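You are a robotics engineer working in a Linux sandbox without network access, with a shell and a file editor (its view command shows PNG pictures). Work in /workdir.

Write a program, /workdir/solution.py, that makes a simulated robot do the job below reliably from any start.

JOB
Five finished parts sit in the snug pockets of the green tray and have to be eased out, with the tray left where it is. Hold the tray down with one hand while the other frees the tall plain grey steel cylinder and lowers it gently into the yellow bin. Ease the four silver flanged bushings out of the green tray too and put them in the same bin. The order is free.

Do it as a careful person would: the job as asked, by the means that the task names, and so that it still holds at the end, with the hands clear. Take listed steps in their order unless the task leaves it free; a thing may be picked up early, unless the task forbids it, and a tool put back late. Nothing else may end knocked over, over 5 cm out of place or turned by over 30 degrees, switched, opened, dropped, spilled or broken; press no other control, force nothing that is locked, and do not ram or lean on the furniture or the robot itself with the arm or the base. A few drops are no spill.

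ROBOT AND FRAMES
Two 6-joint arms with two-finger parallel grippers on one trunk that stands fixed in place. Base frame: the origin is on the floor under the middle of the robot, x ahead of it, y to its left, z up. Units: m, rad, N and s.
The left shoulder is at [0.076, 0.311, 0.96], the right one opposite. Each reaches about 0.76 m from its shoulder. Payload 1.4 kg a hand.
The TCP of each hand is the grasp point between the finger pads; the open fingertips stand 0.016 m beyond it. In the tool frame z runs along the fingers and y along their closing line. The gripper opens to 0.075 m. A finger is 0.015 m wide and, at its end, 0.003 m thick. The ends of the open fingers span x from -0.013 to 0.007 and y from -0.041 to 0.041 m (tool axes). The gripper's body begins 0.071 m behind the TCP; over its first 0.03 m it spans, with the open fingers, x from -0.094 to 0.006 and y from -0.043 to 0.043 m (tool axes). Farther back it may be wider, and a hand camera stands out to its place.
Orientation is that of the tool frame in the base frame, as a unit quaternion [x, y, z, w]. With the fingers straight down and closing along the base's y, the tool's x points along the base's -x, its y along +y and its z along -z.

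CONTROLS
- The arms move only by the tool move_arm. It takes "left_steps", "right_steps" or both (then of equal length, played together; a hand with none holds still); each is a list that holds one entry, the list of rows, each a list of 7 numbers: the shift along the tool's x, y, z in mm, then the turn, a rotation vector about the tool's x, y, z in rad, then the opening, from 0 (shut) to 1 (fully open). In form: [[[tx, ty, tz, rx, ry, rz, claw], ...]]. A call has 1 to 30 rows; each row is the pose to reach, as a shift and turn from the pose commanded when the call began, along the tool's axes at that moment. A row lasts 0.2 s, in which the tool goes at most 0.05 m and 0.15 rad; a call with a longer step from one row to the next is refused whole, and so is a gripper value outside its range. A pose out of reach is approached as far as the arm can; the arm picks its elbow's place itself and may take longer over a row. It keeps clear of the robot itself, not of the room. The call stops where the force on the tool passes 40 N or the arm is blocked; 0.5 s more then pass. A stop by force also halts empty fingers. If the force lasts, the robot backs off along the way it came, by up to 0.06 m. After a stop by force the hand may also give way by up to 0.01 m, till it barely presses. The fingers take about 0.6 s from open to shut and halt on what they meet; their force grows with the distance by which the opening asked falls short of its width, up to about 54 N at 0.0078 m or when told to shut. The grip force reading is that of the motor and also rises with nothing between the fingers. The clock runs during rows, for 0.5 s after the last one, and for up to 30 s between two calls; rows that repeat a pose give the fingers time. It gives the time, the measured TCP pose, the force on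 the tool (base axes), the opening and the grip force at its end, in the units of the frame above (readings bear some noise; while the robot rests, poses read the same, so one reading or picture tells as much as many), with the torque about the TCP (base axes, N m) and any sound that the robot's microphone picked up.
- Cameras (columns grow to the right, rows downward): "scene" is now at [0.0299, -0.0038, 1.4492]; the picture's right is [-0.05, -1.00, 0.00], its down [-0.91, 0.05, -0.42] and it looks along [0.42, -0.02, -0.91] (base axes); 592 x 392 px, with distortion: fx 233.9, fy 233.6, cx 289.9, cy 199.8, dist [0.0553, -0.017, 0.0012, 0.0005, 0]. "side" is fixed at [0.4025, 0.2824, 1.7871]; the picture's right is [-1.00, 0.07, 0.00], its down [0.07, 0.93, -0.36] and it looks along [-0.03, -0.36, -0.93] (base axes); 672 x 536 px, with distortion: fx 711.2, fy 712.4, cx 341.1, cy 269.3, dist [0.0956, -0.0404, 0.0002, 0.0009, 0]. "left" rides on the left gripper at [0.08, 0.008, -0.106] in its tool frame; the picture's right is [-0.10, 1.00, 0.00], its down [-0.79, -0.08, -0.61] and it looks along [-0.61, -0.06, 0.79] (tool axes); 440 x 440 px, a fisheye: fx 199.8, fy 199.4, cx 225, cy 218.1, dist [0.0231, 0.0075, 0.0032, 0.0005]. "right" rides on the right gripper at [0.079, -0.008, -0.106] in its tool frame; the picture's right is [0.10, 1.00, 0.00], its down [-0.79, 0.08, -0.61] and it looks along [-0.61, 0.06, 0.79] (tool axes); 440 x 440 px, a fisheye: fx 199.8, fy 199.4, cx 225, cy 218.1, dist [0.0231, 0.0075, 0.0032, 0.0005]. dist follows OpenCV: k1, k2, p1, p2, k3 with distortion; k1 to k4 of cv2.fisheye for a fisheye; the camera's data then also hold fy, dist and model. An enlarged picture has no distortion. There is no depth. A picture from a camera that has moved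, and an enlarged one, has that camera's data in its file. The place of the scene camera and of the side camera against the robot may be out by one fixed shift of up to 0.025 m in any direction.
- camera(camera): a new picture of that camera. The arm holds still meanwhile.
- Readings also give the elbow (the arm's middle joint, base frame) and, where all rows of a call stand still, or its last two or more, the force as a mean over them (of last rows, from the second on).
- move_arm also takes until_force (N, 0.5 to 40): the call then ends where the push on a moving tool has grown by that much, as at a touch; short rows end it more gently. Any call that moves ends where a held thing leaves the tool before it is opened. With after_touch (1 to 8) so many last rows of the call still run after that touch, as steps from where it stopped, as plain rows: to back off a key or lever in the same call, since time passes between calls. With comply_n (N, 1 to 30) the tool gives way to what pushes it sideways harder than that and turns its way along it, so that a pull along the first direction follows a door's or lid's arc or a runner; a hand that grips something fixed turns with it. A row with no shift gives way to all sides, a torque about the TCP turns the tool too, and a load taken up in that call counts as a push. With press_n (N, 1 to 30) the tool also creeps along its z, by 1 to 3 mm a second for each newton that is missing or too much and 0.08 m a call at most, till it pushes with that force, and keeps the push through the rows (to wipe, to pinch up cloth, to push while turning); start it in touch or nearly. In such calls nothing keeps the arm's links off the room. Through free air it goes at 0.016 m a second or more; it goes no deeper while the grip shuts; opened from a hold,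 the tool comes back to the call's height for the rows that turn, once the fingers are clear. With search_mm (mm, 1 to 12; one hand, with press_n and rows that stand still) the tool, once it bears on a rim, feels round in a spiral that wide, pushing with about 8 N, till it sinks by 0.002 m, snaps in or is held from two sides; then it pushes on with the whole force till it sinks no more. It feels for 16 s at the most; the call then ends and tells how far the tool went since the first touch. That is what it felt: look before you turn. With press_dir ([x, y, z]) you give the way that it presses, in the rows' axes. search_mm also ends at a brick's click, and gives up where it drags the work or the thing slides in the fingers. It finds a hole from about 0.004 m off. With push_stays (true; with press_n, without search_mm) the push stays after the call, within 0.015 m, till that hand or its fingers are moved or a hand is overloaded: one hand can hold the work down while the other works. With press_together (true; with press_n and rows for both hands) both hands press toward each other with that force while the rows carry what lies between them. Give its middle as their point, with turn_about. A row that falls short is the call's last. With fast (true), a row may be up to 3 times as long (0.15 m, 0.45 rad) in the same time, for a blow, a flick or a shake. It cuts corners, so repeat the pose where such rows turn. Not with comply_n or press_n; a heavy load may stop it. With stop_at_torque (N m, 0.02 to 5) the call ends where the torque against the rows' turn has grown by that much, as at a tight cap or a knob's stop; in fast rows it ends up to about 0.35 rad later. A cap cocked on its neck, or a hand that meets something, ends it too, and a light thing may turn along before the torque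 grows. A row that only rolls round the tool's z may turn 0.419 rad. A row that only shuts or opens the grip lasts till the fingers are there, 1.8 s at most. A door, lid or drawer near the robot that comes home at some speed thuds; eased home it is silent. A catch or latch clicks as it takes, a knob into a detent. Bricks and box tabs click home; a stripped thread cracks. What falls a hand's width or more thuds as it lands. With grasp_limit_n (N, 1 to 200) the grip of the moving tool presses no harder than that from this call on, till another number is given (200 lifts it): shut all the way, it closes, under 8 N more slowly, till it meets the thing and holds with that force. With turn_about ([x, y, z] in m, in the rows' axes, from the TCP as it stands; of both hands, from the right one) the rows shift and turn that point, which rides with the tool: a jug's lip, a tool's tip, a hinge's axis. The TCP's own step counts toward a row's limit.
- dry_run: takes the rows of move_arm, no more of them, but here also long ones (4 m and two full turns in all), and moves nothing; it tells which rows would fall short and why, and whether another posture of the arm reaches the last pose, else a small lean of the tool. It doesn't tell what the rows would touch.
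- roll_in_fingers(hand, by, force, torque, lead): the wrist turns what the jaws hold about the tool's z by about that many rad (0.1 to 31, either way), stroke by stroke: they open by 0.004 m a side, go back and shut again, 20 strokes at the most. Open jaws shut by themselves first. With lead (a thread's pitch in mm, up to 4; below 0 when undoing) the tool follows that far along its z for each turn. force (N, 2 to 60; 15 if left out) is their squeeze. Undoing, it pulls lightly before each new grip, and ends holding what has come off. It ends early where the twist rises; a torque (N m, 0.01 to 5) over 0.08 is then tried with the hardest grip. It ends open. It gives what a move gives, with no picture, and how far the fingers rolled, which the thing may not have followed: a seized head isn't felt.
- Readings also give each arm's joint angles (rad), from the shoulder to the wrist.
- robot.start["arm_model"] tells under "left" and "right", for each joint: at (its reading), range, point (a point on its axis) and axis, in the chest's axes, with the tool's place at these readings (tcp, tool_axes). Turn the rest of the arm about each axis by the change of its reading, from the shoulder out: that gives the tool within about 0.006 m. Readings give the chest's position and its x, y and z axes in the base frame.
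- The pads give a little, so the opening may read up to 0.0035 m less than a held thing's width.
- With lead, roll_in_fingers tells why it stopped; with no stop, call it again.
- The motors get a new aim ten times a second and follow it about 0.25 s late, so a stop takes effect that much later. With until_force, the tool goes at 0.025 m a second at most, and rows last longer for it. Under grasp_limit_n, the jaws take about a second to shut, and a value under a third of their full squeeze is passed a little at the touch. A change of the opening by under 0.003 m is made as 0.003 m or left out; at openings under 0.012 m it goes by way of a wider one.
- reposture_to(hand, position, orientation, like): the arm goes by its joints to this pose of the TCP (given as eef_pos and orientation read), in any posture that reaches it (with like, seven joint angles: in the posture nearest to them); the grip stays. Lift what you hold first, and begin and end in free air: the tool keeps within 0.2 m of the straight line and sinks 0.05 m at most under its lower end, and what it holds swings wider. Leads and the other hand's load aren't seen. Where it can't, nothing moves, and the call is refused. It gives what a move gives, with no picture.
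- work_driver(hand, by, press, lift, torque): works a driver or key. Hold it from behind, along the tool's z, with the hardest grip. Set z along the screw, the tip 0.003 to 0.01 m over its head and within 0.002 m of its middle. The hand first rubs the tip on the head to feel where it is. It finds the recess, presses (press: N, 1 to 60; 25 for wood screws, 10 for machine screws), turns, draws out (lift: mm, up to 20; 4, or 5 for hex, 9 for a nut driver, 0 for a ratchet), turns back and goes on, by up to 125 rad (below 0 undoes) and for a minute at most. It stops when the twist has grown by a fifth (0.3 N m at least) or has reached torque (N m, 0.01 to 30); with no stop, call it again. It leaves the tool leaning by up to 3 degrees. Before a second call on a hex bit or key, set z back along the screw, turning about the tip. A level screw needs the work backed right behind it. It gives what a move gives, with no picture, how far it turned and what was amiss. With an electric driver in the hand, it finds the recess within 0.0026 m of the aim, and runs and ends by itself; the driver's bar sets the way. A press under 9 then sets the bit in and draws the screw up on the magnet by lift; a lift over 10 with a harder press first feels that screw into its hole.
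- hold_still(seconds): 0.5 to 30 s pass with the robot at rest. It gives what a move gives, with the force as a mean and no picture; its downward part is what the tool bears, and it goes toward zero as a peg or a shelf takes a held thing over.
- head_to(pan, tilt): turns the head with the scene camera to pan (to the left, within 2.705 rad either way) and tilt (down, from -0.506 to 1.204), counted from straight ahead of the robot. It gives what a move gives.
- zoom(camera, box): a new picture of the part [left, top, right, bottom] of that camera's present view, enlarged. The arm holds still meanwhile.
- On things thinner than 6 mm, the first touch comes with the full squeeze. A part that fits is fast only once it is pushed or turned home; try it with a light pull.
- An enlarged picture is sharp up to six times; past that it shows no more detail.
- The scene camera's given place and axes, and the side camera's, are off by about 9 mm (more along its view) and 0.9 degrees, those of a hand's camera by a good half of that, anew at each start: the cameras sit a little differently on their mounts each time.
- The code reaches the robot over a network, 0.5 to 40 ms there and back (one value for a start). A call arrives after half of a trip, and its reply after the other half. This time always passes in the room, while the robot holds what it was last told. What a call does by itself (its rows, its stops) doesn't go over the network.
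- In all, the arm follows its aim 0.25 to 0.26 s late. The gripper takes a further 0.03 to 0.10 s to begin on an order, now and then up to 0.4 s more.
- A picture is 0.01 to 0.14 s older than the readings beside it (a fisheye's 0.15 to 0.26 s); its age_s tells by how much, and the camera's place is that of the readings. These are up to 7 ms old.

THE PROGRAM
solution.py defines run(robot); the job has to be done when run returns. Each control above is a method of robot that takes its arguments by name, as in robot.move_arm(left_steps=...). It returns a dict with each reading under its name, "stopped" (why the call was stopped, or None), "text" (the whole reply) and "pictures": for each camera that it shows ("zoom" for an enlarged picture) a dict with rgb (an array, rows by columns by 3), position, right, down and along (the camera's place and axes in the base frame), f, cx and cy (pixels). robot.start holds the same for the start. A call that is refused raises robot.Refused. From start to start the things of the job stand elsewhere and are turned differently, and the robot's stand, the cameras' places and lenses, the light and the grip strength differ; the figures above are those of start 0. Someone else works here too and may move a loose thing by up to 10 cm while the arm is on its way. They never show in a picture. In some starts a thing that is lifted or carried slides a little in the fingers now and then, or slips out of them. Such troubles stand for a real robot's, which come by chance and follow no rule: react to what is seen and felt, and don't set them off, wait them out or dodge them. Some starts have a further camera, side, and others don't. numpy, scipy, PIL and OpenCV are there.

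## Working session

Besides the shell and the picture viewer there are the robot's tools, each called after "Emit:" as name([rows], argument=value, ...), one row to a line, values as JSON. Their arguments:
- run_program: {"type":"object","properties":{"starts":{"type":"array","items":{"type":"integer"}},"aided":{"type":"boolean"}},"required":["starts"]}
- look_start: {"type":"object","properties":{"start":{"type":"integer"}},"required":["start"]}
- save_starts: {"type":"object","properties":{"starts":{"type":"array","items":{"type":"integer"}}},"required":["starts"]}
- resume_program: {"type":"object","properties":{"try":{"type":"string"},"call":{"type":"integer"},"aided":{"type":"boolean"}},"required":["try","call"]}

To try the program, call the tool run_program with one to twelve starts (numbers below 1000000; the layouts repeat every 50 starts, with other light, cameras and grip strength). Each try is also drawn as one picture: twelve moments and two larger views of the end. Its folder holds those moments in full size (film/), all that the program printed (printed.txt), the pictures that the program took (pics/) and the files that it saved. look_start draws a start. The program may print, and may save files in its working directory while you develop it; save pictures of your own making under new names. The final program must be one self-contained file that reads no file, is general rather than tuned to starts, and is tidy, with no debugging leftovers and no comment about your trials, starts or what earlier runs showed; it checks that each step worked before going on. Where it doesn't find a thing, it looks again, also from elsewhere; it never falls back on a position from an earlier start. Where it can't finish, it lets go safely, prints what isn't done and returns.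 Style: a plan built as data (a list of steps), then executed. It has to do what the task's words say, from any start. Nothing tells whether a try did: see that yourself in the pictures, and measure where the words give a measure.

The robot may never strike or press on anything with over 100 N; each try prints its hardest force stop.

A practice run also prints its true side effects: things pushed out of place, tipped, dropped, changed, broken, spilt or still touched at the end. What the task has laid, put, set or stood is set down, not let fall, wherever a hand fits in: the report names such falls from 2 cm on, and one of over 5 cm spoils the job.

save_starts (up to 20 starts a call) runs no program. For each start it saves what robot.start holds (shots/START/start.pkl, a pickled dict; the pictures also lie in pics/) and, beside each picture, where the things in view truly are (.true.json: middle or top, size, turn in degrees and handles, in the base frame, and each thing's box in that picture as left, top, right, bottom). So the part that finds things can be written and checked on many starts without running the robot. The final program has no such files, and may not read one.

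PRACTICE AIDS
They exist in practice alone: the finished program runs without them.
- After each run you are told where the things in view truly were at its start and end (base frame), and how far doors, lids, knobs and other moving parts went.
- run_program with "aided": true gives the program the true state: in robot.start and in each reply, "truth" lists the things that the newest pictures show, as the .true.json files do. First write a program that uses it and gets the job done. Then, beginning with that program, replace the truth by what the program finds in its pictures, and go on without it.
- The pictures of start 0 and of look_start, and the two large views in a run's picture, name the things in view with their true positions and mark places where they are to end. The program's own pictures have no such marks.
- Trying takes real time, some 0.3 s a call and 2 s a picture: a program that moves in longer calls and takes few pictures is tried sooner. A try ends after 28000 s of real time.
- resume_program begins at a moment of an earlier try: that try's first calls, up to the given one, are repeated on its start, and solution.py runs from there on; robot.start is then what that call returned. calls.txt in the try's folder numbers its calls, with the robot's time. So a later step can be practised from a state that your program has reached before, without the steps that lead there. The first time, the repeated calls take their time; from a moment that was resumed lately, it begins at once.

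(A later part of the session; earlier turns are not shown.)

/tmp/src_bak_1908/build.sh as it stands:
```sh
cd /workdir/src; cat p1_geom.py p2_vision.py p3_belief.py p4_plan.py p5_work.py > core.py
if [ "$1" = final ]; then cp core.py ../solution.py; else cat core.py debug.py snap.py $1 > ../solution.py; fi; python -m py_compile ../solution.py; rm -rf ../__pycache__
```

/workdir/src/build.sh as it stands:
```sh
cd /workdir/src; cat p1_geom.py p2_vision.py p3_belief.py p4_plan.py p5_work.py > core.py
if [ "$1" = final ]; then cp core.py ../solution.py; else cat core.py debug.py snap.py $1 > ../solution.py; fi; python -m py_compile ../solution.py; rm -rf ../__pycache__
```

```bash
cd /workdir/src; bash build.sh; cat debug.py | head -60; cat snap.py; ls /workdir
```

```text
# ---- DEBUG
import pickle, time, traceback, copy
np.set_printoptions(precision=1, suppress=True, linewidth=220)
LOG, CALLS, SEEN = [], [], []
def D(*a): LOG.append(f"{len(CALLS):3d} " + " ".join(str(x) for x in a))
def wrap(cls, name):
    def deco(f):
        old = getattr(cls, name); setattr(cls, name, lambda self, *a, **k: f(old, self, *a, **k))
    return deco
@wrap(Body, "call")
def _(old, s, control, **k):
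    r = old(s, control, **k); CALLS.append((control, "", k, r))
    if r.get("stopped") or any("reach" in x for x in r) or "sound" in r["text"] or "heard" in r["text"]: D("!!", r["text"][:1500] if r.get("stopped") else [(a, b) for a, b in r.items() if not a.startswith(("left_", "right_", "text", "pict", "chest", "head", "truth"))])
    if "truth" in r and control in ("camera", "zoom"):
        now = {}
        for t in r["truth"]:
            if t["name"] in ("steel blank", "flanged bushing", "parts bin") or t["name"] == "pocket tray" and t["size"][1] > .1:
                key = (t["name"][:3], tuple(t["centre"]), t.get("yaw") if t["name"][0] == "p" else None, t.get("tilt"))
                if key not in s.__dict__.setdefault("_t", set()): s._t.add(key); D("   TRUTH", key)
    return r
@wrap(Body, "slide")
def _(old, s, hand, pose, pace, **k):
    old(s, hand, pose, pace, **k); r = CALLS[-1][3]
    D("  slide", hand, "z %.1f" % ((pose[2, 3] - s.belief.thing("bench")[2, 3]) * 1000), "err", (s.tool(hand)[:3, 3] - pose[:3, 3]) * 1000, "defl", ((angles(hand, s.arms[hand].aim) - s.arms[hand].joints) * 1000).round(), "F", r[hand + "_contact_force"], "gap", s.arms[hand].gap)
@wrap(Body, "travel")
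def _(old, s, hand, q, **k):
    old(s, hand, q, **k); D(" travel", hand, "t", CALLS[-1][3]["t"], "err", (s.tool(hand)[:3, 3] - s.belief.tool(hand, q)[:3, 3]) * 1000, "gap", s.arms[hand].gap)
@wrap(Belief, "learn")
def _(old, s, picture, name, sighting, **k):
    c0 = inv(s.thing(name)) @ s.camera(picture); t0 = s.thing(name); ok = old(s, picture, name, sighting, **k); c1 = inv(s.thing(name)) @ s.camera(picture)
    m = inv(picture.mount) if picture.mount is not None else np.eye(4)
    D("   learn", picture.camera, name, ok, sighting.matched, "%.2f" % sighting.share, "news", ((inv(sighting.pose) @ m)[:3, 3] - (c0 @ m)[:3, 3]) * 1000, "left", ((inv(sighting.pose) @ m)[:3, 3] - (c1 @ m)[:3, 3]) * 1000, "thing", (s.thing(name)[:3, 3] - t0[:3, 3]) * 1000)
    return ok
@wrap(Body, "observe")
def _(old, s, picture, name, *a, **k):
    e = s.expected(picture, name); ok = old(s, picture, name, *a, **k)
    if not ok: D("   NOT SEEN", picture.camera, name)
    SEEN.append(dict(call=picture.n, name=name, ok=ok, before=e, after=s.expected(picture, name), screens=picture.screens, world=s.belief.camera(picture), mount=picture.mount, bench=s.belief.thing("bench"),
                     parts=[(p.kind.name, p.on, *s.planner.place(p)) for p in s.parts]))
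    return ok
@wrap(Body, "picture")
def _(old, s, *a, **k):
    p = old(s, *a, **k); p.n = len(CALLS); return p
@wrap(Planner, "route")
def _(old, s, part, *a):
    t0 = time.process_time(); out = old(s, part, *a)
    D("ROUTE", part.kind.name, part.on, *[f"| {x.hand} {x.thing} {x.spot * 1000} tilt {np.degrees(x.tilt):.0f} side {np.degrees(x.pose[2, 1]):.0f} cost {x.cost:.1f}" for x in out or [] if x], "%.1fs" % (time.process_time() - t0))
    return out
@wrap(Worker, "release")
def _(old, s, x):
    p = s.arms[x.hand].part; old(s, x)
    D("PUT", p.kind.name, f"{x.hand} {x.thing} {x.spot * 1000} tilt {np.degrees(x.tilt):.0f} lean {np.degrees(np.arccos(min(1, (x.pose @ inv(grip_pose(x.form, 0, x.tilt)))[2, 2]))):.0f} cost {x.cost:.1f} margin {x.margin * 1000:.1f} believed", p.middle * 1000)
@wrap(Worker, "touch_down")
def _(old, s, x):
    h = old(s, x); D("  TOUCH %.1f" % (h * 1000)); return h
LOC = []
_refine = refine_part
def refine_part(views, *a):

def snapshot(s):
    S = lambda x: x and tuple(tuple(v) if i == 2 and v else v for i, v in enumerate(x))
    return copy.deepcopy(dict(state=s.belief.state, cover=s.belief.cover, spots=s.planner.bench_spots,
        parts=[(p.kind.name, p.on, p.middle, p.axis, p.seated, p.lost) for p in s.parts],
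        arms={h: dict(vars(a), part=a.part and s.parts.index(a.part) + 1, grip=S(a.grip), stance=S(a.stance)) for h, a in s.arms.items()}))
def restore(robot, d):
    s = Worker.__new__(Worker); s.robot, s.belief = robot, Belief(); s.belief.state, s.belief.cover = d["state"], d["cover"]; WORKER.append(s)
    s.parts = [Part(CYLINDER if p[0][0] == "s" else BUSHING, *p[1:]) for p in d["parts"]]
    forms = [*UPRIGHT.values(), *LYING.values(), FLANGE_UP]
    S = lambda x: x and Stance(*x)._replace(form=x[2] and min(forms, key=lambda f: norm(np.array(f, float)[:5] - np.array(x[2], float)[:5])))
    s.arms = {h: Arm(**dict(a, part=a["part"] and s.parts[a["part"] - 1], grip=S(a["grip"]), stance=S(a["stance"]))) for h, a in d["arms"].items()}
    s.planner = Planner(s.belief, s.arms, s.parts); s.planner.bench_spots = d["spots"]; s.planner.fence_off_background()
    s.attempted, s.surveyed, s.finger_views, s.tray_views = None, True, {h: [0] * 3 for h in SIDE}, []; s.overview = s.picture("scene"); return s
SNAPS = []
@wrap(Body, "call")
def _(old, s, *a, **k): SNAPS.append(snapshot(s)); return old(s, *a, **k)
dev
pics
runs
shots
solution.py
src
start0
view
```

Emit:
run_program(starts=[313,316,318,322,323,324,325,326,327,328,329,330])

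```text
start 313: the program ran to its end; ended at 839 s after 388 calls; force stops 0; side effects: none; picture: runs/038_start313/film.png
truly, at the start (base frame, m): pocket tray middle [0.52, 0.237, 0.723], turned -90.0 degrees; steel blank middle [0.495, 0.161, 0.749], turned -90.0 degrees; parts bin middle [0.461, -0.146, 0.777], turned -17.0 degrees; flanged bushing middle [0.495, 0.262, 0.732], turned -90.0 degrees; flanged bushing middle [0.545, 0.262, 0.732], turned -90.0 degrees; flanged bushing middle [0.545, 0.212, 0.732], turned -90.0 degrees; flanged bushing middle [0.545, 0.313, 0.732], turned -90.0 degrees; bench scale tare button middle [0.639, -0.315, 0.734], slid to -0.0 (shut 0.0, open 0.002); bench scale middle [0.725, -0.26, 0.724], turned -90.0 degrees
truly, at the end (base frame, m): pocket tray middle [0.518, 0.238, 0.723], turned -89.0 degrees; steel blank middle [0.5, -0.092, 0.749], turned -133.0 degrees; parts bin middle [0.46, -0.148, 0.777], turned -17.0 degrees; flanged bushing middle [0.488, -0.198, 0.732], turned -132.0 degrees; flanged bushing middle [0.433, -0.174, 0.732], turned -45.0 degrees; flanged bushing middle [0.448, -0.11, 0.732], turned -45.0 degrees; flanged bushing middle [0.476, -0.241, 0.732], turned -143.0 degrees
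truly, parts that move: bench scale tare button slides from 0 (shut) to 2 (open) mm: -0 at the start, -0 to -0 on the way, -0 at the end; gauge lifting lever turns from 0 (shut) to 60 (open) degrees: 0 at the start, 0 to 0 on the way, 0 at the end; gauge power button slides from 0 (shut) to 3 (open) mm: -0 at the start, -0 to -0 on the way, -0 at the end; gauge plunger slides from 0 (shut) to 21 (open) mm: -0 at the start, -0 to -0 on the way, -0 at the end
put part 4 of 5 into the bin: the flanged bushing slipped out of the left hand
put part 4 of 5 into the bin: the flanged bushing slipped out of the right hand
All five parts are in the bin.

start 316: the program ran to its end; ended at 638 s after 309 calls; force stops 0; side effects: none; picture: runs/038_start316/film.png
truly, at the start (base frame, m): pocket tray middle [0.52, 0.214, 0.723], turned -90.0 degrees; steel blank middle [0.495, 0.138, 0.749], turned -90.0 degrees; parts bin middle [0.553, -0.052, 0.777], turned 87.0 degrees; flanged bushing middle [0.495, 0.239, 0.732], turned -90.0 degrees; flanged bushing middle [0.545, 0.239, 0.732], turned -90.0 degrees; flanged bushing middle [0.545, 0.189, 0.732], turned -90.0 degrees; flanged bushing middle [0.545, 0.29, 0.732], turned -90.0 degrees; bench scale tare button middle [0.639, -0.315, 0.734], slid to -0.0 (shut 0.0, open 0.002); bench scale middle [0.725, -0.26, 0.724], turned -90.0 degrees
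truly, at the end (base frame, m): pocket tray middle [0.519, 0.215, 0.723], turned -90.0 degrees; steel blank middle [0.525, -0.049, 0.749], turned -14.0 degrees; parts bin middle [0.553, -0.052, 0.777], turned 86.0 degrees; flanged bushing middle [0.61, -0.017, 0.732], turned -134.0 degrees; flanged bushing middle [0.604, -0.094, 0.732], turned -90.0 degrees; flanged bushing middle [0.636, -0.058, 0.732], turned -144.0 degrees; flanged bushing middle [0.639, -0.059, 0.758], turned -77.0 degrees
truly, parts that move: bench scale tare button slides from 0 (shut) to 2 (open) mm: -0 at the start, -0 to -0 on the way, -0 at the end; gauge lifting lever turns from 0 (shut) to 60 (open) degrees: 0 at the start, 0 to 0 on the way, 0 at the end; gauge power button slides from 0 (shut) to 3 (open) mm: -0 at the start, -0 to -0 on the way, -0 at the end; gauge plunger slides from 0 (shut) to 21 (open) mm: -0 at the start, -0 to -0 on the way, -0 at the end
put part 1 of 5 into the bin: the steel cylinder slipped out of the right hand
All five parts are in the bin.

start 318: the program ran to its end; ended at 704 s after 335 calls; force stops 0; side effects: none; picture: runs/038_start318/film.png
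truly, at the start (base frame, m): pocket tray middle [0.52, 0.163, 0.723], turned -90.0 degrees; steel blank middle [0.495, 0.087, 0.749], turned -90.0 degrees; parts bin middle [0.477, -0.215, 0.777], turned 170.0 degrees; flanged bushing middle [0.495, 0.188, 0.732], turned -90.0 degrees; flanged bushing middle [0.545, 0.188, 0.732], turned -90.0 degrees; flanged bushing middle [0.545, 0.138, 0.732], turned -90.0 degrees; flanged bushing middle [0.545, 0.239, 0.732], turned -90.0 degrees; bench scale tare button middle [0.639, -0.315, 0.734], slid to -0.0 (shut 0.0, open 0.002); bench scale middle [0.725, -0.26, 0.724], turned -90.0 degrees
truly, at the end (base frame, m): pocket tray middle [0.519, 0.164, 0.723], turned -90.0 degrees; steel blank middle [0.473, -0.245, 0.749], turned -161.0 degrees; parts bin middle [0.477, -0.215, 0.777], turned 170.0 degrees; flanged bushing middle [0.528, -0.16, 0.732], turned -150.0 degrees; flanged bushing middle [0.446, -0.19, 0.732], turned 100.0 degrees; flanged bushing middle [0.475, -0.141, 0.732], turned -95.0 degrees; flanged bushing middle [0.501, -0.201, 0.732], turned -138.0 degrees
truly, parts that move: bench scale tare button slides from 0 (shut) to 2 (open) mm: -0 at the start, -0 to -0 on the way, -0 at the end; gauge lifting lever turns from 0 (shut) to 60 (open) degrees: 0 at the start, 0 to 0 on the way, 0 at the end; gauge power button slides from 0 (shut) to 3 (open) mm: -0 at the start, -0 to -0 on the way, -0 at the end; gauge plunger slides from 0 (shut) to 21 (open) mm: -0 at the start, -0 to -0 on the way, -0 at the end
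put part 3 of 5 into the bin: the flanged bushing slipped out of the left hand
All five parts are in the bin.

start 322: the program ran to its end; ended at 574 s after 279 calls; force stops 0; side effects: none; picture: runs/038_start322/film.png
truly, at the start (base frame, m): pocket tray middle [0.57, 0.119, 0.723], turned -90.0 degrees; steel blank middle [0.545, 0.043, 0.749], turned -90.0 degrees; parts bin middle [0.467, -0.292, 0.777], turned 6.0 degrees; flanged bushing middle [0.545, 0.144, 0.732], turned -90.0 degrees; flanged bushing middle [0.595, 0.144, 0.732], turned -90.0 degrees; flanged bushing middle [0.595, 0.094, 0.732], turned -90.0 degrees; flanged bushing middle [0.595, 0.195, 0.732], turned -90.0 degrees
truly, at the end (base frame, m): pocket tray middle [0.568, 0.12, 0.723], turned -89.0 degrees; steel blank middle [0.488, -0.23, 0.749], turned -121.0 degrees; parts bin middle [0.467, -0.292, 0.777], turned 6.0 degrees; flanged bushing middle [0.471, -0.309, 0.732], turned -72.0 degrees; flanged bushing middle [0.479, -0.377, 0.732], turned 162.0 degrees; flanged bushing middle [0.517, -0.338, 0.732], turned 149.0 degrees; flanged bushing middle [0.428, -0.283, 0.732], turned -109.0 degrees
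truly, parts that move: bench scale tare button slides from 0 (shut) to 2 (open) mm: -0 at the start, -0 to -0 on the way, -0 at the end; gauge lifting lever turns from 0 (shut) to 60 (open) degrees: 0 at the start, 0 to 0 on the way, 0 at the end; gauge power button slides from 0 (shut) to 3 (open) mm: -0 at the start, -0 to -0 on the way, -0 at the end; gauge plunger slides from 0 (shut) to 21 (open) mm: -0 at the start, -0 to -0 on the way, -0 at the end
All five parts are in the bin.

start 323: the program ran to its end; ended at 757 s after 335 calls; force stops 0; side effects: none; picture: runs/038_start323/film.png
truly, at the start (base frame, m): pocket tray middle [0.52, 0.206, 0.723], turned -90.0 degrees; steel blank middle [0.495, 0.13, 0.749], turned -90.0 degrees; parts bin middle [0.477, -0.003, 0.777], turned -97.0 degrees; flanged bushing middle [0.495, 0.231, 0.732], turned -90.0 degrees; flanged bushing middle [0.545, 0.231, 0.732], turned -90.0 degrees; flanged bushing middle [0.545, 0.181, 0.732], turned -90.0 degrees; flanged bushing middle [0.545, 0.282, 0.732], turned -90.0 degrees; bench scale tare button middle [0.639, -0.315, 0.734], slid to -0.0 (shut 0.0, open 0.002); bench scale middle [0.725, -0.26, 0.724], turned -90.0 degrees
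truly, at the end (base frame, m): pocket tray middle [0.517, 0.204, 0.723], turned -89.0 degrees; steel blank middle [0.396, 0.006, 0.749], turned -146.0 degrees; parts bin middle [0.477, -0.003, 0.777], turned -97.0 degrees; flanged bushing middle [0.467, 0.022, 0.732], turned -129.0 degrees; flanged bushing middle [0.525, 0.03, 0.732], turned -137.0 degrees; flanged bushing middle [0.559, -0.011, 0.732], turned -107.0 degrees; flanged bushing middle [0.489, -0.024, 0.732], turned -53.0 degrees
truly, parts that move: bench scale tare button slides from 0 (shut) to 2 (open) mm: -0 at the start, -0 to -0 on the way, -0 at the end; gauge lifting lever turns from 0 (shut) to 60 (open) degrees: 0 at the start, 0 to 0 on the way, 0 at the end; gauge power button slides from 0 (shut) to 3 (open) mm: -0 at the start, -0 to -0 on the way, -0 at the end; gauge plunger slides from 0 (shut) to 21 (open) mm: -0 at the start, -0 to -0 on the way, -0 at the end
put part 3 of 5 into the bin: the flanged bushing slipped out of the right hand
All five parts are in the bin.

start 324: the program ran to its end; ended at 527 s after 257 calls; force stops 0; side effects: none; picture: runs/038_start324/film.png
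truly, at the start (base frame, m): pocket tray middle [0.47, 0.011, 0.723], turned -90.0 degrees; steel blank middle [0.445, -0.065, 0.749], turned -90.0 degrees; parts bin middle [0.414, -0.368, 0.777], turned 140.0 degrees; flanged bushing middle [0.445, 0.036, 0.732], turned -90.0 degrees; flanged bushing middle [0.495, 0.036, 0.732], turned -90.0 degrees; flanged bushing middle [0.495, -0.014, 0.732], turned -90.0 degrees; flanged bushing middle [0.495, 0.087, 0.732], turned -90.0 degrees; bench scale tare button middle [0.589, -0.365, 0.734], slid to -0.0 (shut 0.0, open 0.002); reject tray middle [0.607, 0.351, 0.735], turned -90.0 degrees
truly, at the end (base frame, m): pocket tray middle [0.472, 0.01, 0.723], turned -90.0 degrees; steel blank middle [0.362, -0.428, 0.749], turned 13.0 degrees; parts bin middle [0.414, -0.368, 0.777], turned 140.0 degrees; flanged bushing middle [0.469, -0.304, 0.732], turned -127.0 degrees; flanged bushing middle [0.457, -0.351, 0.732], turned -155.0 degrees; flanged bushing middle [0.41, -0.319, 0.732], turned -177.0 degrees; flanged bushing middle [0.396, -0.371, 0.732], turned 172.0 degrees
truly, parts that move: bench scale tare button slides from 0 (shut) to 2 (open) mm: -0 at the start, -0 to -0 on the way, -0 at the end; gauge lifting lever turns from 0 (shut) to 60 (open) degrees: 0 at the start, 0 to 0 on the way, 0 at the end; gauge power button slides from 0 (shut) to 3 (open) mm: -0 at the start, -0 to -0 on the way, -0 at the end; gauge plunger slides from 0 (shut) to 21 (open) mm: -0 at the start, -0 to -0 on the way, -0 at the end
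find the tray, the bin and the parts: the tray and the bin are not both in sight
All five parts are in the bin.

start 325: the program ran to its end; ended at 495 s after 236 calls; force stops 0; side effects: none; picture: runs/038_start325/film.png
truly, at the start (base frame, m): pocket tray middle [0.42, 0.08, 0.723], turned -90.0 degrees; steel blank middle [0.395, 0.004, 0.749], turned -90.0 degrees; parts bin middle [0.416, -0.205, 0.777], turned 172.0 degrees; flanged bushing middle [0.395, 0.105, 0.732], turned -90.0 degrees; flanged bushing middle [0.445, 0.105, 0.732], turned -90.0 degrees; flanged bushing middle [0.445, 0.055, 0.732], turned -90.0 degrees; flanged bushing middle [0.445, 0.156, 0.732], turned -90.0 degrees
truly, at the end (base frame, m): pocket tray middle [0.42, 0.079, 0.723], turned -90.0 degrees; steel blank middle [0.408, -0.283, 0.749], turned -14.0 degrees; parts bin middle [0.416, -0.205, 0.777], turned 172.0 degrees; flanged bushing middle [0.441, -0.177, 0.732], turned -130.0 degrees; flanged bushing middle [0.374, -0.228, 0.732], turned -146.0 degrees; flanged bushing middle [0.384, -0.165, 0.732], turned -131.0 degrees; flanged bushing middle [0.429, -0.117, 0.732], turned -47.0 degrees
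truly, parts that move: bench scale tare button slides from 0 (shut) to 2 (open) mm: -0 at the start, -0 to -0 on the way, -0 at the end; gauge lifting lever turns from 0 (shut) to 60 (open) degrees: 0 at the start, 0 to 0 on the way, 0 at the end; gauge power button slides from 0 (shut) to 3 (open) mm: -0 at the start, -0 to -0 on the way, -0 at the end; gauge plunger slides from 0 (shut) to 21 (open) mm: -0 at the start, -0 to -0 on the way, -0 at the end
All five parts are in the bin.

start 326: the program ran to its end; ended at 530 s after 263 calls; force stops 0; side effects: none; picture: runs/038_start326/film.png
truly, at the start (base frame, m): pocket tray middle [0.52, 0.117, 0.723], turned -90.0 degrees; steel blank middle [0.495, 0.041, 0.749], turned -90.0 degrees; parts bin middle [0.446, -0.15, 0.777], turned 21.0 degrees; flanged bushing middle [0.495, 0.142, 0.732], turned -90.0 degrees; flanged bushing middle [0.545, 0.142, 0.732], turned -90.0 degrees; flanged bushing middle [0.545, 0.092, 0.732], turned -90.0 degrees; flanged bushing middle [0.545, 0.193, 0.732], turned -90.0 degrees; bench scale tare button middle [0.639, -0.365, 0.734], slid to -0.0 (shut 0.0, open 0.002); bench scale middle [0.725, -0.31, 0.724], turned -90.0 degrees
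truly, at the end (base frame, m): pocket tray middle [0.517, 0.115, 0.723], turned -92.0 degrees; steel blank middle [0.449, -0.084, 0.749], turned 11.0 degrees; parts bin middle [0.446, -0.15, 0.777], turned 21.0 degrees; flanged bushing middle [0.503, -0.184, 0.732], turned -91.0 degrees; flanged bushing middle [0.475, -0.225, 0.732], turned -77.0 degrees; flanged bushing middle [0.443, -0.185, 0.732], turned -23.0 degrees; flanged bushing middle [0.466, -0.138, 0.732], turned -42.0 degrees
truly, parts that move: bench scale tare button slides from 0 (shut) to 2 (open) mm: -0 at the start, -0 to -0 on the way, -0 at the end; gauge lifting lever turns from 0 (shut) to 60 (open) degrees: 0 at the start, 0 to 0 on the way, 0 at the end; gauge power button slides from 0 (shut) to 3 (open) mm: -0 at the start, -0 to -0 on the way, -0 at the end; gauge plunger slides from 0 (shut) to 21 (open) mm: -0 at the start, -0 to -0 on the way, -0 at the end
All five parts are in the bin.

start 327: the program ran to its end; ended at 1264 s after 576 calls; force stops 0; side effects: none; picture: runs/038_start327/film.png
truly, at the start (base frame, m): pocket tray middle [0.57, 0.184, 0.723], turned -90.0 degrees; steel blank middle [0.545, 0.108, 0.749], turned -90.0 degrees; parts bin middle [0.488, -0.208, 0.777], turned 13.0 degrees; flanged bushing middle [0.545, 0.209, 0.732], turned -90.0 degrees; flanged bushing middle [0.595, 0.209, 0.732], turned -90.0 degrees; flanged bushing middle [0.595, 0.159, 0.732], turned -90.0 degrees; flanged bushing middle [0.595, 0.26, 0.732], turned -90.0 degrees; bench scale tare button middle [0.689, -0.315, 0.734], slid to -0.0 (shut 0.0, open 0.002); bench scale middle [0.775, -0.26, 0.724], turned -90.0 degrees
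truly, at the end (base frame, m): pocket tray middle [0.569, 0.185, 0.723], turned -90.0 degrees; steel blank middle [0.508, -0.291, 0.749], turned 135.0 degrees; parts bin middle [0.488, -0.208, 0.777], turned 13.0 degrees; flanged bushing middle [0.503, -0.19, 0.732], turned -77.0 degrees; flanged bushing middle [0.44, -0.172, 0.732], turned -91.0 degrees; flanged bushing middle [0.459, -0.235, 0.732], turned -90.0 degrees; flanged bushing middle [0.49, -0.131, 0.732], turned -173.0 degrees
truly, parts that move: bench scale tare button slides from 0 (shut) to 2 (open) mm: -0 at the start, -0 to -0 on the way, -0 at the end; gauge lifting lever turns from 0 (shut) to 60 (open) degrees: 0 at the start, 0 to 0 on the way, 0 at the end; gauge power button slides from 0 (shut) to 3 (open) mm: -0 at the start, -0 to -0 on the way, -0 at the end; gauge plunger slides from 0 (shut) to 21 (open) mm: -0 at the start, -0 to -0 on the way, -0 at the end; oil can plunger slides from 0 (shut) to 15 (open) mm: -0 at the start, -0 to -0 on the way, -0 at the end
put part 2 of 5 into the bin: the flanged bushing slipped out of the right hand
put part 2 of 5 into the bin: the right hand missed the flanged bushing
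put part 3 of 5 into the bin: the flanged bushing slipped out of the left hand
put part 3 of 5 into the bin: the flanged bushing slipped out of the right hand
All five parts are in the bin.

start 328: the program ran to its end; ended at 477 s after 231 calls; force stops 0; side effects: none; picture: runs/038_start328/film.png
truly, at the start (base frame, m): pocket tray middle [0.436, 0.08, 0.723], turned -90.0 degrees; steel blank middle [0.411, 0.004, 0.749], turned -90.0 degrees; parts bin middle [0.403, -0.246, 0.777], turned -41.0 degrees; flanged bushing middle [0.411, 0.105, 0.732], turned -90.0 degrees; flanged bushing middle [0.461, 0.105, 0.732], turned -90.0 degrees; flanged bushing middle [0.461, 0.055, 0.732], turned -90.0 degrees; flanged bushing middle [0.461, 0.156, 0.732], turned -90.0 degrees
truly, at the end (base frame, m): pocket tray middle [0.435, 0.081, 0.723], turned -90.0 degrees; steel blank middle [0.348, -0.246, 0.749], turned -101.0 degrees; parts bin middle [0.403, -0.246, 0.777], turned -41.0 degrees; flanged bushing middle [0.412, -0.235, 0.732], turned -80.0 degrees; flanged bushing middle [0.383, -0.308, 0.732], turned -111.0 degrees; flanged bushing middle [0.478, -0.225, 0.732], turned -158.0 degrees; flanged bushing middle [0.435, -0.185, 0.732], turned -100.0 degrees
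truly, parts that move: bench scale tare button slides from 0 (shut) to 2 (open) mm: -0 at the start, -0 to -0 on the way, -0 at the end; gauge lifting lever turns from 0 (shut) to 60 (open) degrees: 0 at the start, 0 to 0 on the way, 0 at the end; gauge power button slides from 0 (shut) to 3 (open) mm: -0 at the start, -0 to -0 on the way, -0 at the end; gauge plunger slides from 0 (shut) to 21 (open) mm: -0 at the start, -0 to -0 on the way, -0 at the end
All five parts are in the bin.

start 329: the program ran to its end; ended at 650 s after 288 calls; force stops 0; side effects: none; picture: runs/038_start329/film.png
truly, at the start (base frame, m): pocket tray middle [0.411, 0.13, 0.723], turned -90.0 degrees; steel blank middle [0.386, 0.054, 0.749], turned -90.0 degrees; parts bin middle [0.406, -0.124, 0.777], turned 99.0 degrees; flanged bushing middle [0.386, 0.155, 0.732], turned -90.0 degrees; flanged bushing middle [0.436, 0.155, 0.732], turned -90.0 degrees; flanged bushing middle [0.436, 0.105, 0.732], turned -90.0 degrees; flanged bushing middle [0.436, 0.206, 0.732], turned -90.0 degrees; bench scale tare button middle [0.589, -0.315, 0.734], slid to -0.0 (shut 0.0, open 0.002); bench scale middle [0.675, -0.26, 0.724], turned -90.0 degrees; gauge lifting lever middle [0.835, -0.293, 0.9], turned to 0.0 degrees (shut 0.0, open 60.0); marker pen middle [0.691, -0.01, 0.724], turned -82.0 degrees; reject tray middle [0.548, 0.47, 0.735], turned -90.0 degrees
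truly, at the end (base frame, m): pocket tray middle [0.412, 0.128, 0.723], turned -90.0 degrees; steel blank middle [0.387, -0.169, 0.749], turned 16.0 degrees; parts bin middle [0.406, -0.124, 0.777], turned 99.0 degrees; flanged bushing middle [0.5, -0.15, 0.732], turned 155.0 degrees; flanged bushing middle [0.49, -0.092, 0.732], turned 168.0 degrees; flanged bushing middle [0.448, -0.117, 0.732], turned -158.0 degrees; flanged bushing middle [0.376, -0.11, 0.732], turned 165.0 degrees
truly, parts that move: bench scale tare button slides from 0 (shut) to 2 (open) mm: -0 at the start, -0 to -0 on the way, -0 at the end; gauge lifting lever turns from 0 (shut) to 60 (open) degrees: 0 at the start, 0 to 0 on the way, 0 at the end; gauge power button slides from 0 (shut) to 3 (open) mm: -0 at the start, -0 to -0 on the way, -0 at the end; gauge plunger slides from 0 (shut) to 21 (open) mm: -0 at the start, -0 to -0 on the way, -0 at the end
put part 2 of 5 into the bin: the flanged bushing slipped out of the right hand
All five parts are in the bin.

start 330: the program ran to its end; ended at 565 s after 264 calls; force stops 0; side effects: none; picture: runs/038_start330/film.png
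truly, at the start (base frame, m): pocket tray middle [0.52, 0.181, 0.723], turned -90.0 degrees; steel blank middle [0.495, 0.105, 0.749], turned -90.0 degrees; parts bin middle [0.46, -0.164, 0.777], turned -101.0 degrees; flanged bushing middle [0.495, 0.206, 0.732], turned -90.0 degrees; flanged bushing middle [0.545, 0.206, 0.732], turned -90.0 degrees; flanged bushing middle [0.545, 0.156, 0.732], turned -90.0 degrees; flanged bushing middle [0.545, 0.257, 0.732], turned -90.0 degrees; bench scale tare button middle [0.639, -0.365, 0.734], slid to -0.0 (shut 0.0, open 0.002); bench scale middle [0.725, -0.31, 0.724], turned -90.0 degrees
truly, at the end (base frame, m): pocket tray middle [0.519, 0.182, 0.723], turned -90.0 degrees; steel blank middle [0.52, -0.177, 0.749], turned 177.0 degrees; parts bin middle [0.46, -0.164, 0.777], turned -101.0 degrees; flanged bushing middle [0.376, -0.167, 0.732], turned -114.0 degrees; flanged bushing middle [0.445, -0.163, 0.732], turned -66.0 degrees; flanged bushing middle [0.415, -0.111, 0.732], turned -141.0 degrees; flanged bushing middle [0.418, -0.198, 0.732], turned -66.0 degrees
truly, parts that move: bench scale tare button slides from 0 (shut) to 2 (open) mm: -0 at the start, -0 to -0 on the way, -0 at the end; gauge lifting lever turns from 0 (shut) to 60 (open) degrees: 0 at the start, 0 to 0 on the way, 0 at the end; gauge power button slides from 0 (shut) to 3 (open) mm: -0 at the start, -0 to -0 on the way, -0 at the end; gauge plunger slides from 0 (shut) to 21 (open) mm: -0 at the start, -0 to -0 on the way, -0 at the end
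put part 4 of 5 into the bin: the left hand does not see the bin
put part 4 of 5 into the bin: the left hand does not see the bin
All five parts are in the bin.
```

```bash
cd /workdir/dev; grep -E "FAIL|STUCK|LOOP|Error|Trace" /tmp/bash_jobs.1000/c4d13f9d33c1/stdout; wc -l /tmp/bash_jobs.1000/c4d13f9d33c1/stdout; ls ../runs/038_start324; cat lg.sh; cat v.py; cat off.py; head -40 ../runs/038_start324/log.txt
```

```text
41 /tmp/bash_jobs.1000/c4d13f9d33c1/stdout
calls.txt
dbg.txt
film
film.png
loc.pkl
log.pkl
pics
printed.txt
seen.pkl
snaps.pkl
solution.py
grep "^ *[0-9]\+ \|^stopped\|Error" /workdir/runs/$1/dbg.txt | grep -v "${2:-learn\|NOT SEEN\|TRUTH}" | cut -c1-${3:-200}
# usage: v.py RUN filter-expression [cols] : overlays of observe() calls
from common import *
import sys,time
exec(open('../src/core.py').read())
np.set_printoptions(precision=1,suppress=True,linewidth=200)
def draw(pic,name,CT,S=1):
    im=cv2.resize(pic.data['rgb'],None,fx=S,fy=S,interpolation=cv2.INTER_CUBIC)
    e=LOOKS[name].edges(pic,CT,3)[0]; u=pic.pixels(carry(CT,e.points)); m=((u-e.targets)*e.normals).sum(1); v=pic.shows(carry(CT,e.points))
    for a,w,mm,vv in zip(u.clip(-999,9999),e.weights,m,v): cv2.circle(im,tuple(int(x) for x in ((a+.5)*S-.5)*16),18,(0,0,255) if not vv else (0,255,255) if w>.3 and abs(mm)<.9 else (255,0,0),-1,cv2.LINE_AA,4)
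    return im
def runlog(run):
    d=glob.glob(f'/workdir/runs/{run}')[0]
    return pickle.load(open(d+'/log.pkl','rb'))[1],pickle.load(open(d+'/seen.pkl','rb'))
def pic_of(calls,n,screens=None):
    c,_,k,r=calls[n-1]; p=Picture(k['camera'],list(r['pictures'].values())[0])
    if screens is not None: p.screens=np.c_[screens[0],screens[1]] if isinstance(screens,tuple) else screens
    return p
if __name__=='__main__':
    calls,seen=runlog(sys.argv[1]); ims=[]
    for e in seen:
        p=pic_of(calls,e['call'],e['screens'])
        if eval(sys.argv[2],dict(e,cam=p.camera)):
            try: im=draw(p,e['name'],e['after'])
            except Exception: im=p.data['rgb']
            ims.append(label(im,f"{e['call']} {p.camera} {e['ok']}"))
    save('a',grid(ims[:12],int(sys.argv[3]) if len(sys.argv)>3 else 4))
def draw_part(pic,cam,kind,m,a,im=None,col=(255,0,255)):
    im=pic.data['rgb'].copy() if im is None else im
    px,w=part_template(pic,kind,carry(inv(cam),np.array([m])),np.array([a])@cam[:3,:3])
    for u,ww in zip(px[0].clip(-999,9999),w[0]):
        if abs(ww[:2]).sum()>0: cv2.circle(im,tuple(int(x) for x in u*16),10,col,-1,cv2.LINE_AA,4)
    return im
# offline planner on a snapshot: from off import *; w = worker(run, call)
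from v import *
import copy
WORKER=[]
exec(open('../src/snap.py').read().split('SNAPS = []')[0].replace('; s.overview = s.picture("scene")',''))
def worker(run,n):
    return restore(None,pickle.load(open(glob.glob(f'/workdir/runs/{run}')[0]+'/snaps.pkl','rb'))[n])
def show(x): return x and f"{x.hand} {x.thing} {x.spot*1000} tilt {np.degrees(x.tilt):.0f} cost {x.cost:.1f} margin {x.margin*1000:.1f}"head: cannot open '../runs/038_start324/log.txt' for reading: No such file or directory
```

```bash
cd /workdir/src; cat p2_vision.py | sed -n 1,300p
```

```text
# ------------------------------------------------------------------ seeing

Sighting = namedtuple("Sighting", "pose cover matched share")
Hunch = namedtuple("Hunch", "score middle axis")
LIKELY, AGREED = 0.4, 0.34   # the scores from which a hunch is taken for a part, in one view and in several


def ramp(value, low, high):
    return np.clip((value - low) / (high - low), 0, 1)


def sample(image, pixels):
    flat = np.float32(pixels).reshape(len(pixels), -1, 2)
    values = cv2.remap(image, flat[..., 0], flat[..., 1], cv2.INTER_LINEAR, borderMode=cv2.BORDER_REPLICATE)
    return values.reshape(pixels.shape[:-1] + image.shape[2:])


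def along_lines(lines, step):
    """Evenly spread points on line segments, and the direction at each."""
    points, directions = [], []
    for a, b in np.array(lines, float):
        count = max(1, round(norm(b - a) / step))
        points += [a + (b - a) * (i + 0.5) / count for i in range(count)]
        directions += [unit(b - a)] * count
    return np.array(points), np.array(directions)


def behind(points, balls):
    """Whether points are hidden from the origin by any of these balls (x, y, z, radius)."""
    return (unit(points) @ balls[:, :3].T > np.sqrt(np.abs(balls ** 2 @ [1, 1, 1, -1]))).any(-1)


def carry_balls(pose, balls):
    return np.c_[carry(pose, balls[:, :3]), balls[:, 3]]


class Picture:
    """A picture with its lens. Its methods take points in the camera's frame."""

    def __init__(self, camera, data):
        self.camera, self.data = camera, data
        self.rgb = np.float32(data["rgb"])
        axes = Rotation.from_matrix(np.array([data["right"], data["down"], data["along"]]).T)
        self.pose = frame(data["position"], axes.as_matrix())
        self.joints = self.mount = self.gap = None
        self.screens = np.zeros((0, 4))   # balls round the robot and the parts
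        self.cargo = np.zeros((0, 4))     # those round the parts, in the tray's frame

    def shade(self):
        return np.log(self.rgb + 12)

    def brightness(self):
        return np.log(self.rgb @ np.float32([0.3, 0.5, 0.2]) + 15)

    def glitter(self):
        return cv2.morphologyEx(cv2.GaussianBlur(self.brightness, (0, 0), 1.0), cv2.MORPH_GRADIENT, np.ones((5, 5)))

    def green(self):
        r, g, b = cv2.split(cv2.GaussianBlur(self.rgb, (0, 0), 1.0))
        return ramp((g - np.maximum(r, b)) / (g + 20), 0.04, 0.1)

    def yellow(self):
        r, g, b = cv2.split(cv2.GaussianBlur(self.rgb, (0, 0), 1.0))
        return ramp((np.minimum(r, g) - b) / (np.maximum(r, g) + 20), 0.19, 0.27)

    def features(self):
        """The direction of edges, as a vector of twice their angle, and where tray or bin show."""
        dx, dy = (cv2.Sobel(cv2.GaussianBlur(self.shade, (0, 0), 0.7), -1, *order) / 8 for order in ((1, 0), (0, 1)))
        strength = (dx * dx + dy * dy).sum(2, keepdims=True)
        edges = vec((dx * dx - dy * dy).sum(2), 2 * (dx * dy).sum(2)) / (strength + 0.004)
        vivid = ramp(self.rgb[..., 1] - self.rgb[..., 2], 55, 80)   # steel that mirrors the bin is duller
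        plastic = np.maximum(self.green, self.yellow * vivid)
        return np.float32(np.dstack([cv2.GaussianBlur(edges, (0, 0), 0.7), plastic]))

    def pixels(self, points):
        x, y, z = points[..., 0], points[..., 1], points[..., 2]
        if self.data.get("model") == "fisheye":
            r = np.maximum(np.hypot(x, y), 1e-9)
            angle = np.arctan2(r, z)
            scale = angle * np.polyval([*self.data["dist"][::-1], 1], angle * angle) / r
            x, y = x * scale, y * scale
        else:
            x, y = x / np.maximum(z, 1e-3), y / np.maximum(z, 1e-3)
            if self.data.get("model") == "radial":
                k1, k2, p1, p2, k3 = self.data["dist"]
                r2 = np.minimum(x * x + y * y, 3)
                scale = 1 + r2 * (k1 + r2 * (k2 + r2 * k3))
                x, y = (x * scale + 2 * p1 * x * y + p2 * (r2 + 2 * x * x),
                        y * scale + p1 * (r2 + 2 * y * y) + 2 * p2 * x * y)
        return vec(self.data["f"] * x + self.data["cx"], self.data.get("fy", self.data["f"]) * y + self.data["cy"])

    def covers(self, pixels):
        """Whether pixels lie well within the picture's frame and a fisheye's circle."""
        circle = 1.145 * self.data["f"] if self.data.get("model") == "fisheye" else np.inf
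        framed = ((pixels > 3) & (pixels < np.array(self.rgb.shape[1::-1]) - 4)).all(-1)
        return framed & (norm(pixels - [self.data["cx"], self.data["cy"]], axis=-1) < circle)

    def shows(self, points):
        """Whether points are in the picture and not behind the robot or a part."""
        return self.covers(self.pixels(points)) & (unit(points)[..., 2] > 0.42) & ~behind(points, self.screens)

    def crossings(self, pose, points, directions):
        """Pixels of points on a thing's edges, and the direction across each edge."""
        pixels = self.pixels(carry(pose, points))
        along = unit(self.pixels(carry(pose, points + 1e-3 * directions)) - pixels)
        return pixels, along[..., ::-1] * [1, -1]


Edges = namedtuple("Edges", "picture points targets normals weights shown")


def fit_edges(pose, find_edges, spans, leeway, blur=0.4):
    """Moves a pose until its edges lie on those that find_edges(pose, span) finds, in ever narrower spans."""
    def misses(x):
        return np.concatenate([((e.picture.pixels(carry(pose @ nudge(x), e.points)) - e.targets) * e.normals).sum(1)
                               for e in edges])

    def penalties(x):
        miss = misses(x) / max(blur, span * 0.15)
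        return np.r_[0.4 * weights * np.sign(miss) * np.sqrt(np.log1p(miss * miss)), x / leeway]

    x = np.zeros(6)
    for span in spans:
        edges = find_edges(pose @ nudge(x), span)
        weights = np.concatenate([e.weights for e in edges])
        fit = least_squares(penalties, x, x_scale=[0.001] * 3 + [0.01] * 3, max_nfev=20)
        x = fit.x
    matched = ((weights > 0.3) & (np.abs(misses(x)) < 2.25 * blur)).sum()
    visible = sum(e.shown.sum() for e in edges)
    cover = inv(fit.jac[:-6].T @ fit.jac[:-6] + 25 * np.eye(6)) + np.diag(np.square([0.0003] * 3 + [0.002] * 3))
    return Sighting(pose @ nudge(x), cover, matched, matched / max(visible, 1))


RIDGE_ENDS = (-0.021, 0.021)
TRAY_RIDGES = along_lines(
    [[(i * PITCH, j * PITCH + d, TRAY[2]) for d in RIDGE_ENDS] for i in range(-2, 3) for j in (-0.5, 0.5)]
    + [[((i + 0.5) * PITCH + d, j * PITCH, TRAY[2]) for d in RIDGE_ENDS] for i in range(-2, 2) for j in (-1, 0, 1)],
    0.0047)


def mirrored(corner):
    return [np.multiply(corner, (x, y, 1)) for x, y in ((1, -1), (1, 1), (-1, 1), (-1, -1))]


def loop(points):
    return [*itertools.pairwise(points + points[:1])]


TOP, BASE = mirrored(TRAY * [0.5, 0.5, 1]), mirrored(TRAY * [0.5, 0.5, 0])
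TRAY_FACES = ConvexHull(TOP + BASE).equations
TRAY_EDGES = along_lines([*loop(TOP), *loop(BASE), *zip(TOP, BASE)], 0.006)
RIM, FOOT = mirrored(BIN_RIM), mirrored(BIN_FOOT)
NOTCH = [(-BIN_NOTCH[0], *RIM[0][1:]), BIN_NOTCH * (-1, 1, 1), BIN_NOTCH, (BIN_NOTCH[0], *RIM[0][1:])]
BIN_FACES = ConvexHull(RIM + FOOT).equations
BIN_EDGES = along_lines([*itertools.pairwise(RIM + NOTCH), *loop(FOOT),
                         *(np.stack([RIM, FOOT], 1) * (0.988, 0.992, 1))], 0.007)


def pierce(faces, eye, through):
    """Where sight lines enter and leave a convex hull, in shares of the way to these points."""
    slopes = (through - eye) @ faces[:, :3].T + 1e-12
    shares = -(eye @ faces[:, :3].T + faces[:, 3]) / slopes
    return np.where(slopes < 0, shares, 0).max(1), np.where(slopes > 0, shares, np.inf).min(1)


def hits_tray(eye, through):
    """Whether sight lines, given in the tray's frame, meet it."""
    return np.less(*pierce(TRAY_FACES, eye, through))


def hits_bin(eye, through, beyond=True):
    """Whether sight lines, given in the bin's frame, meet its walls or floor before, or also beyond, these points."""
    def open_at(share):
        x, y, z = (eye + share[:, None] * (through - eye)).T
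        in_notch = (y < 0) & (np.abs(x) < BIN_NOTCH[0]) & (z > BIN_NOTCH[2])
        return (share <= 0) | (share > (np.inf if beyond else 0.97)) | (z > BIN[2] - 1e-6) | in_notch

    enter, leave = pierce(BIN_FACES, eye, through)
    return (enter < leave) & ~(open_at(enter) & open_at(leave))


def outline(edges, hits, pose):
    """Points and directions of the edges that bound a thing in a view, and a step of 1 mm outward at each."""
    points, directions = edges
    eye = inv(pose)[:3, 3]
    aside = 0.001 * unit(np.cross(points - eye, directions))
    outward = 1.0 * hits(eye, points - 2 * aside) - hits(eye, points + 2 * aside)
    rim = np.flatnonzero(outward) if outward.any() else [0]
    return points[rim], directions[rim], aside[rim] * outward[rim, None]


def outline_edges(picture, pose, span, colour, bounds):
    """The border of a colour, sought within span mm of an outline."""
    points, directions, aside = bounds
    pixels, normals = picture.crossings(pose, points, directions)
    per_mm = ((picture.pixels(carry(pose, points + aside)) - pixels) * normals).sum(1)[:, None]
    normals = normals * np.sign(per_mm)
    steps = np.linspace(-1, 1, 61) * np.maximum(span * np.abs(per_mm), 2)

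    def read(image, shift):
        return sample(image, pixels[:, None] + (steps + shift)[..., None] * normals[:, None])

    contrast = norm(read(picture.rgb, -0.8) - read(picture.rgb, 0.8), axis=-1)
    response = contrast * (read(colour, -2.5) - read(colour, 3.5))
    return strongest(picture, pose, points, pixels, normals, steps, (response - 5) / 25)


def bin_edges(picture, pose, span):
    return outline_edges(picture, pose, span, picture.yellow, outline(BIN_EDGES, hits_bin, pose))


def bin_missing(picture, pose):
    """Whether the colours on both sides of its outline show that the bin is not at this pose."""
    points, _, aside = outline(BIN_EDGES, hits_bin, pose)
    probes = np.vstack([points - 15 * aside, points + 15 * aside])
    shown = picture.shows(carry(pose, probes))
    wrong = (sample(picture.yellow, picture.pixels(carry(pose, probes))) > 0.5) != hits_bin(inv(pose)[:3, 3], probes)
    return (wrong & shown).sum() > 12 + 0.25 * shown.sum()


def tray_edges(picture, pose, span):
    """The bright tops of the tray's walls, sought within span mm of the pose; in wide spans, its outline too."""
    points, directions = TRAY_RIDGES
    pixels, normals = picture.crossings(pose, points, directions)
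    beside = picture.pixels(carry(pose, points + 1e-3 * directions[:, [1, 0, 2]]))
    per_mm = np.abs(((beside - pixels) * normals).sum(1))[:, None]
    steps = np.linspace(-1, 1, 41) * np.maximum(span * per_mm, 1.5)

    def read(image, shift=0.0):
        return sample(image, pixels[:, None] + (steps + shift)[..., None] * normals[:, None])

    top = (read(picture.brightness, 0.75 * per_mm) + read(picture.brightness, -0.75 * per_mm)) / 2
    flanks = [(top - read(picture.brightness, side * np.maximum(1.5 * per_mm + 1.3, 2))).clip(0) for side in (1, -1)]
    response = np.sqrt(flanks[0] * flanks[1]) * read(picture.green)
    uncovered = (sample(picture.yellow, pixels) < 0.5) & ~behind(carry(pose, points), carry_balls(pose, picture.cargo))
    edges = strongest(picture, pose, points, pixels, normals, steps, (response - 0.04) / 0.12, uncovered)
    if span > 4:
        edges += outline_edges(picture, pose, span, picture.green, outline(TRAY_EDGES, hits_tray, pose))
    return edges


def strongest(picture, pose, points, pixels, normals, steps, response, uncovered=True):
    best, rows, shown = response.argmax(1), np.arange(len(points)), picture.shows(carry(pose, points)) & uncovered
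    targets = pixels + normals * steps[rows, best, None]
    weights = response[rows, best].clip(0, 1) * (best % (steps.shape[1] - 1) > 0) * shown * picture.covers(targets)
    return [Edges(picture, points, targets, normals, weights, shown)]


Look = namedtuple("Look", "extent level colour hits edges spans blur")
LOOKS = {"tray": Look(0.15, 0.012, "green", hits_tray, tray_edges, (14, 10, 7, 5, 3, 2), 0.45),
         "bin": Look(0.23, 0.06, "yellow", hits_bin, bin_edges, (30, 18, 10, 6, 4), 0.7)}


def guesses(picture, name, pose, reach, turns, count):
    """Poses within reach of this one, shifted and turned on the bench, whose silhouette has the thing's colour."""
    look, cell = LOOKS[name], 0.004
    half = int(look.extent / cell)
    own, wide = (np.arange(-n, n + 1) * cell for n in (half, half + int(reach / cell)))
    ground = carry(pose, lattice(wide, wide, [look.level])).reshape(len(wide), -1, 3)
    colour = sample(getattr(picture, look.colour), picture.pixels(ground))
    evidence = np.float32((2 * colour - 0.7) * picture.shows(ground))
    scores = []
    for angle in turns:
        inside = look.hits(inv(pose)[:3, 3] @ turn(UP * angle), lattice(own, own, [look.level]) @ turn(UP * angle))
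        outside = cell * cv2.distanceTransform(np.uint8(~inside).reshape(len(own), -1), cv2.DIST_L2, 5)
        template = np.interp(outside, [0, 0.014, 0.025, 0.035], [1, -1, -1, 0])
        scores.append(cv2.matchTemplate(evidence, np.float32(template), cv2.TM_CCORR))
    scores, found = np.ravel(scores), []
    places = lattice(turns, wide[half:-half], wide[half:-half])
    for _ in range(count):
        angle, x, y = place = places[scores.argmax()]
        scores[norm((places - place) * [0.06, 1, 1], axis=1) < 0.018] = -np.inf
        found.append(pose @ frame([x, y, 0], turn(UP * angle)))
    return found


def sight(picture, name, poses, least=45, share=0.6, play=0.002):
    """The best fit of the tray or the bin from one of these poses; None if too few edges match or leave more play."""
    look, leeway = LOOKS[name], np.array([0.03, 0.03, 0.015, 0.05, 0.05, 0.2])
    fits = [fit_edges(pose, functools.partial(look.edges, picture), look.spans, leeway, look.blur) for pose in poses]
    best = max(fits, key=lambda fit: fit.matched * fit.share)
    pinned = np.linalg.eigvalsh(inv(best.cover)[:2, :2])[0] > play ** -2
    return best if pinned and best.matched >= least and best.share >= share else None


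def disc(radius):
    points = lattice(*[np.linspace(-radius, radius, 13)] * 2, [0])
    return points[norm(points, axis=1) <= radius]


def walled_off(eye, spot):
    """The share of a part at this spot that the bin hides from an eye; both in the bin's frame."""
    foot = vec(*spot[:2], 0.01)
    patch = foot + disc(0.03)
```

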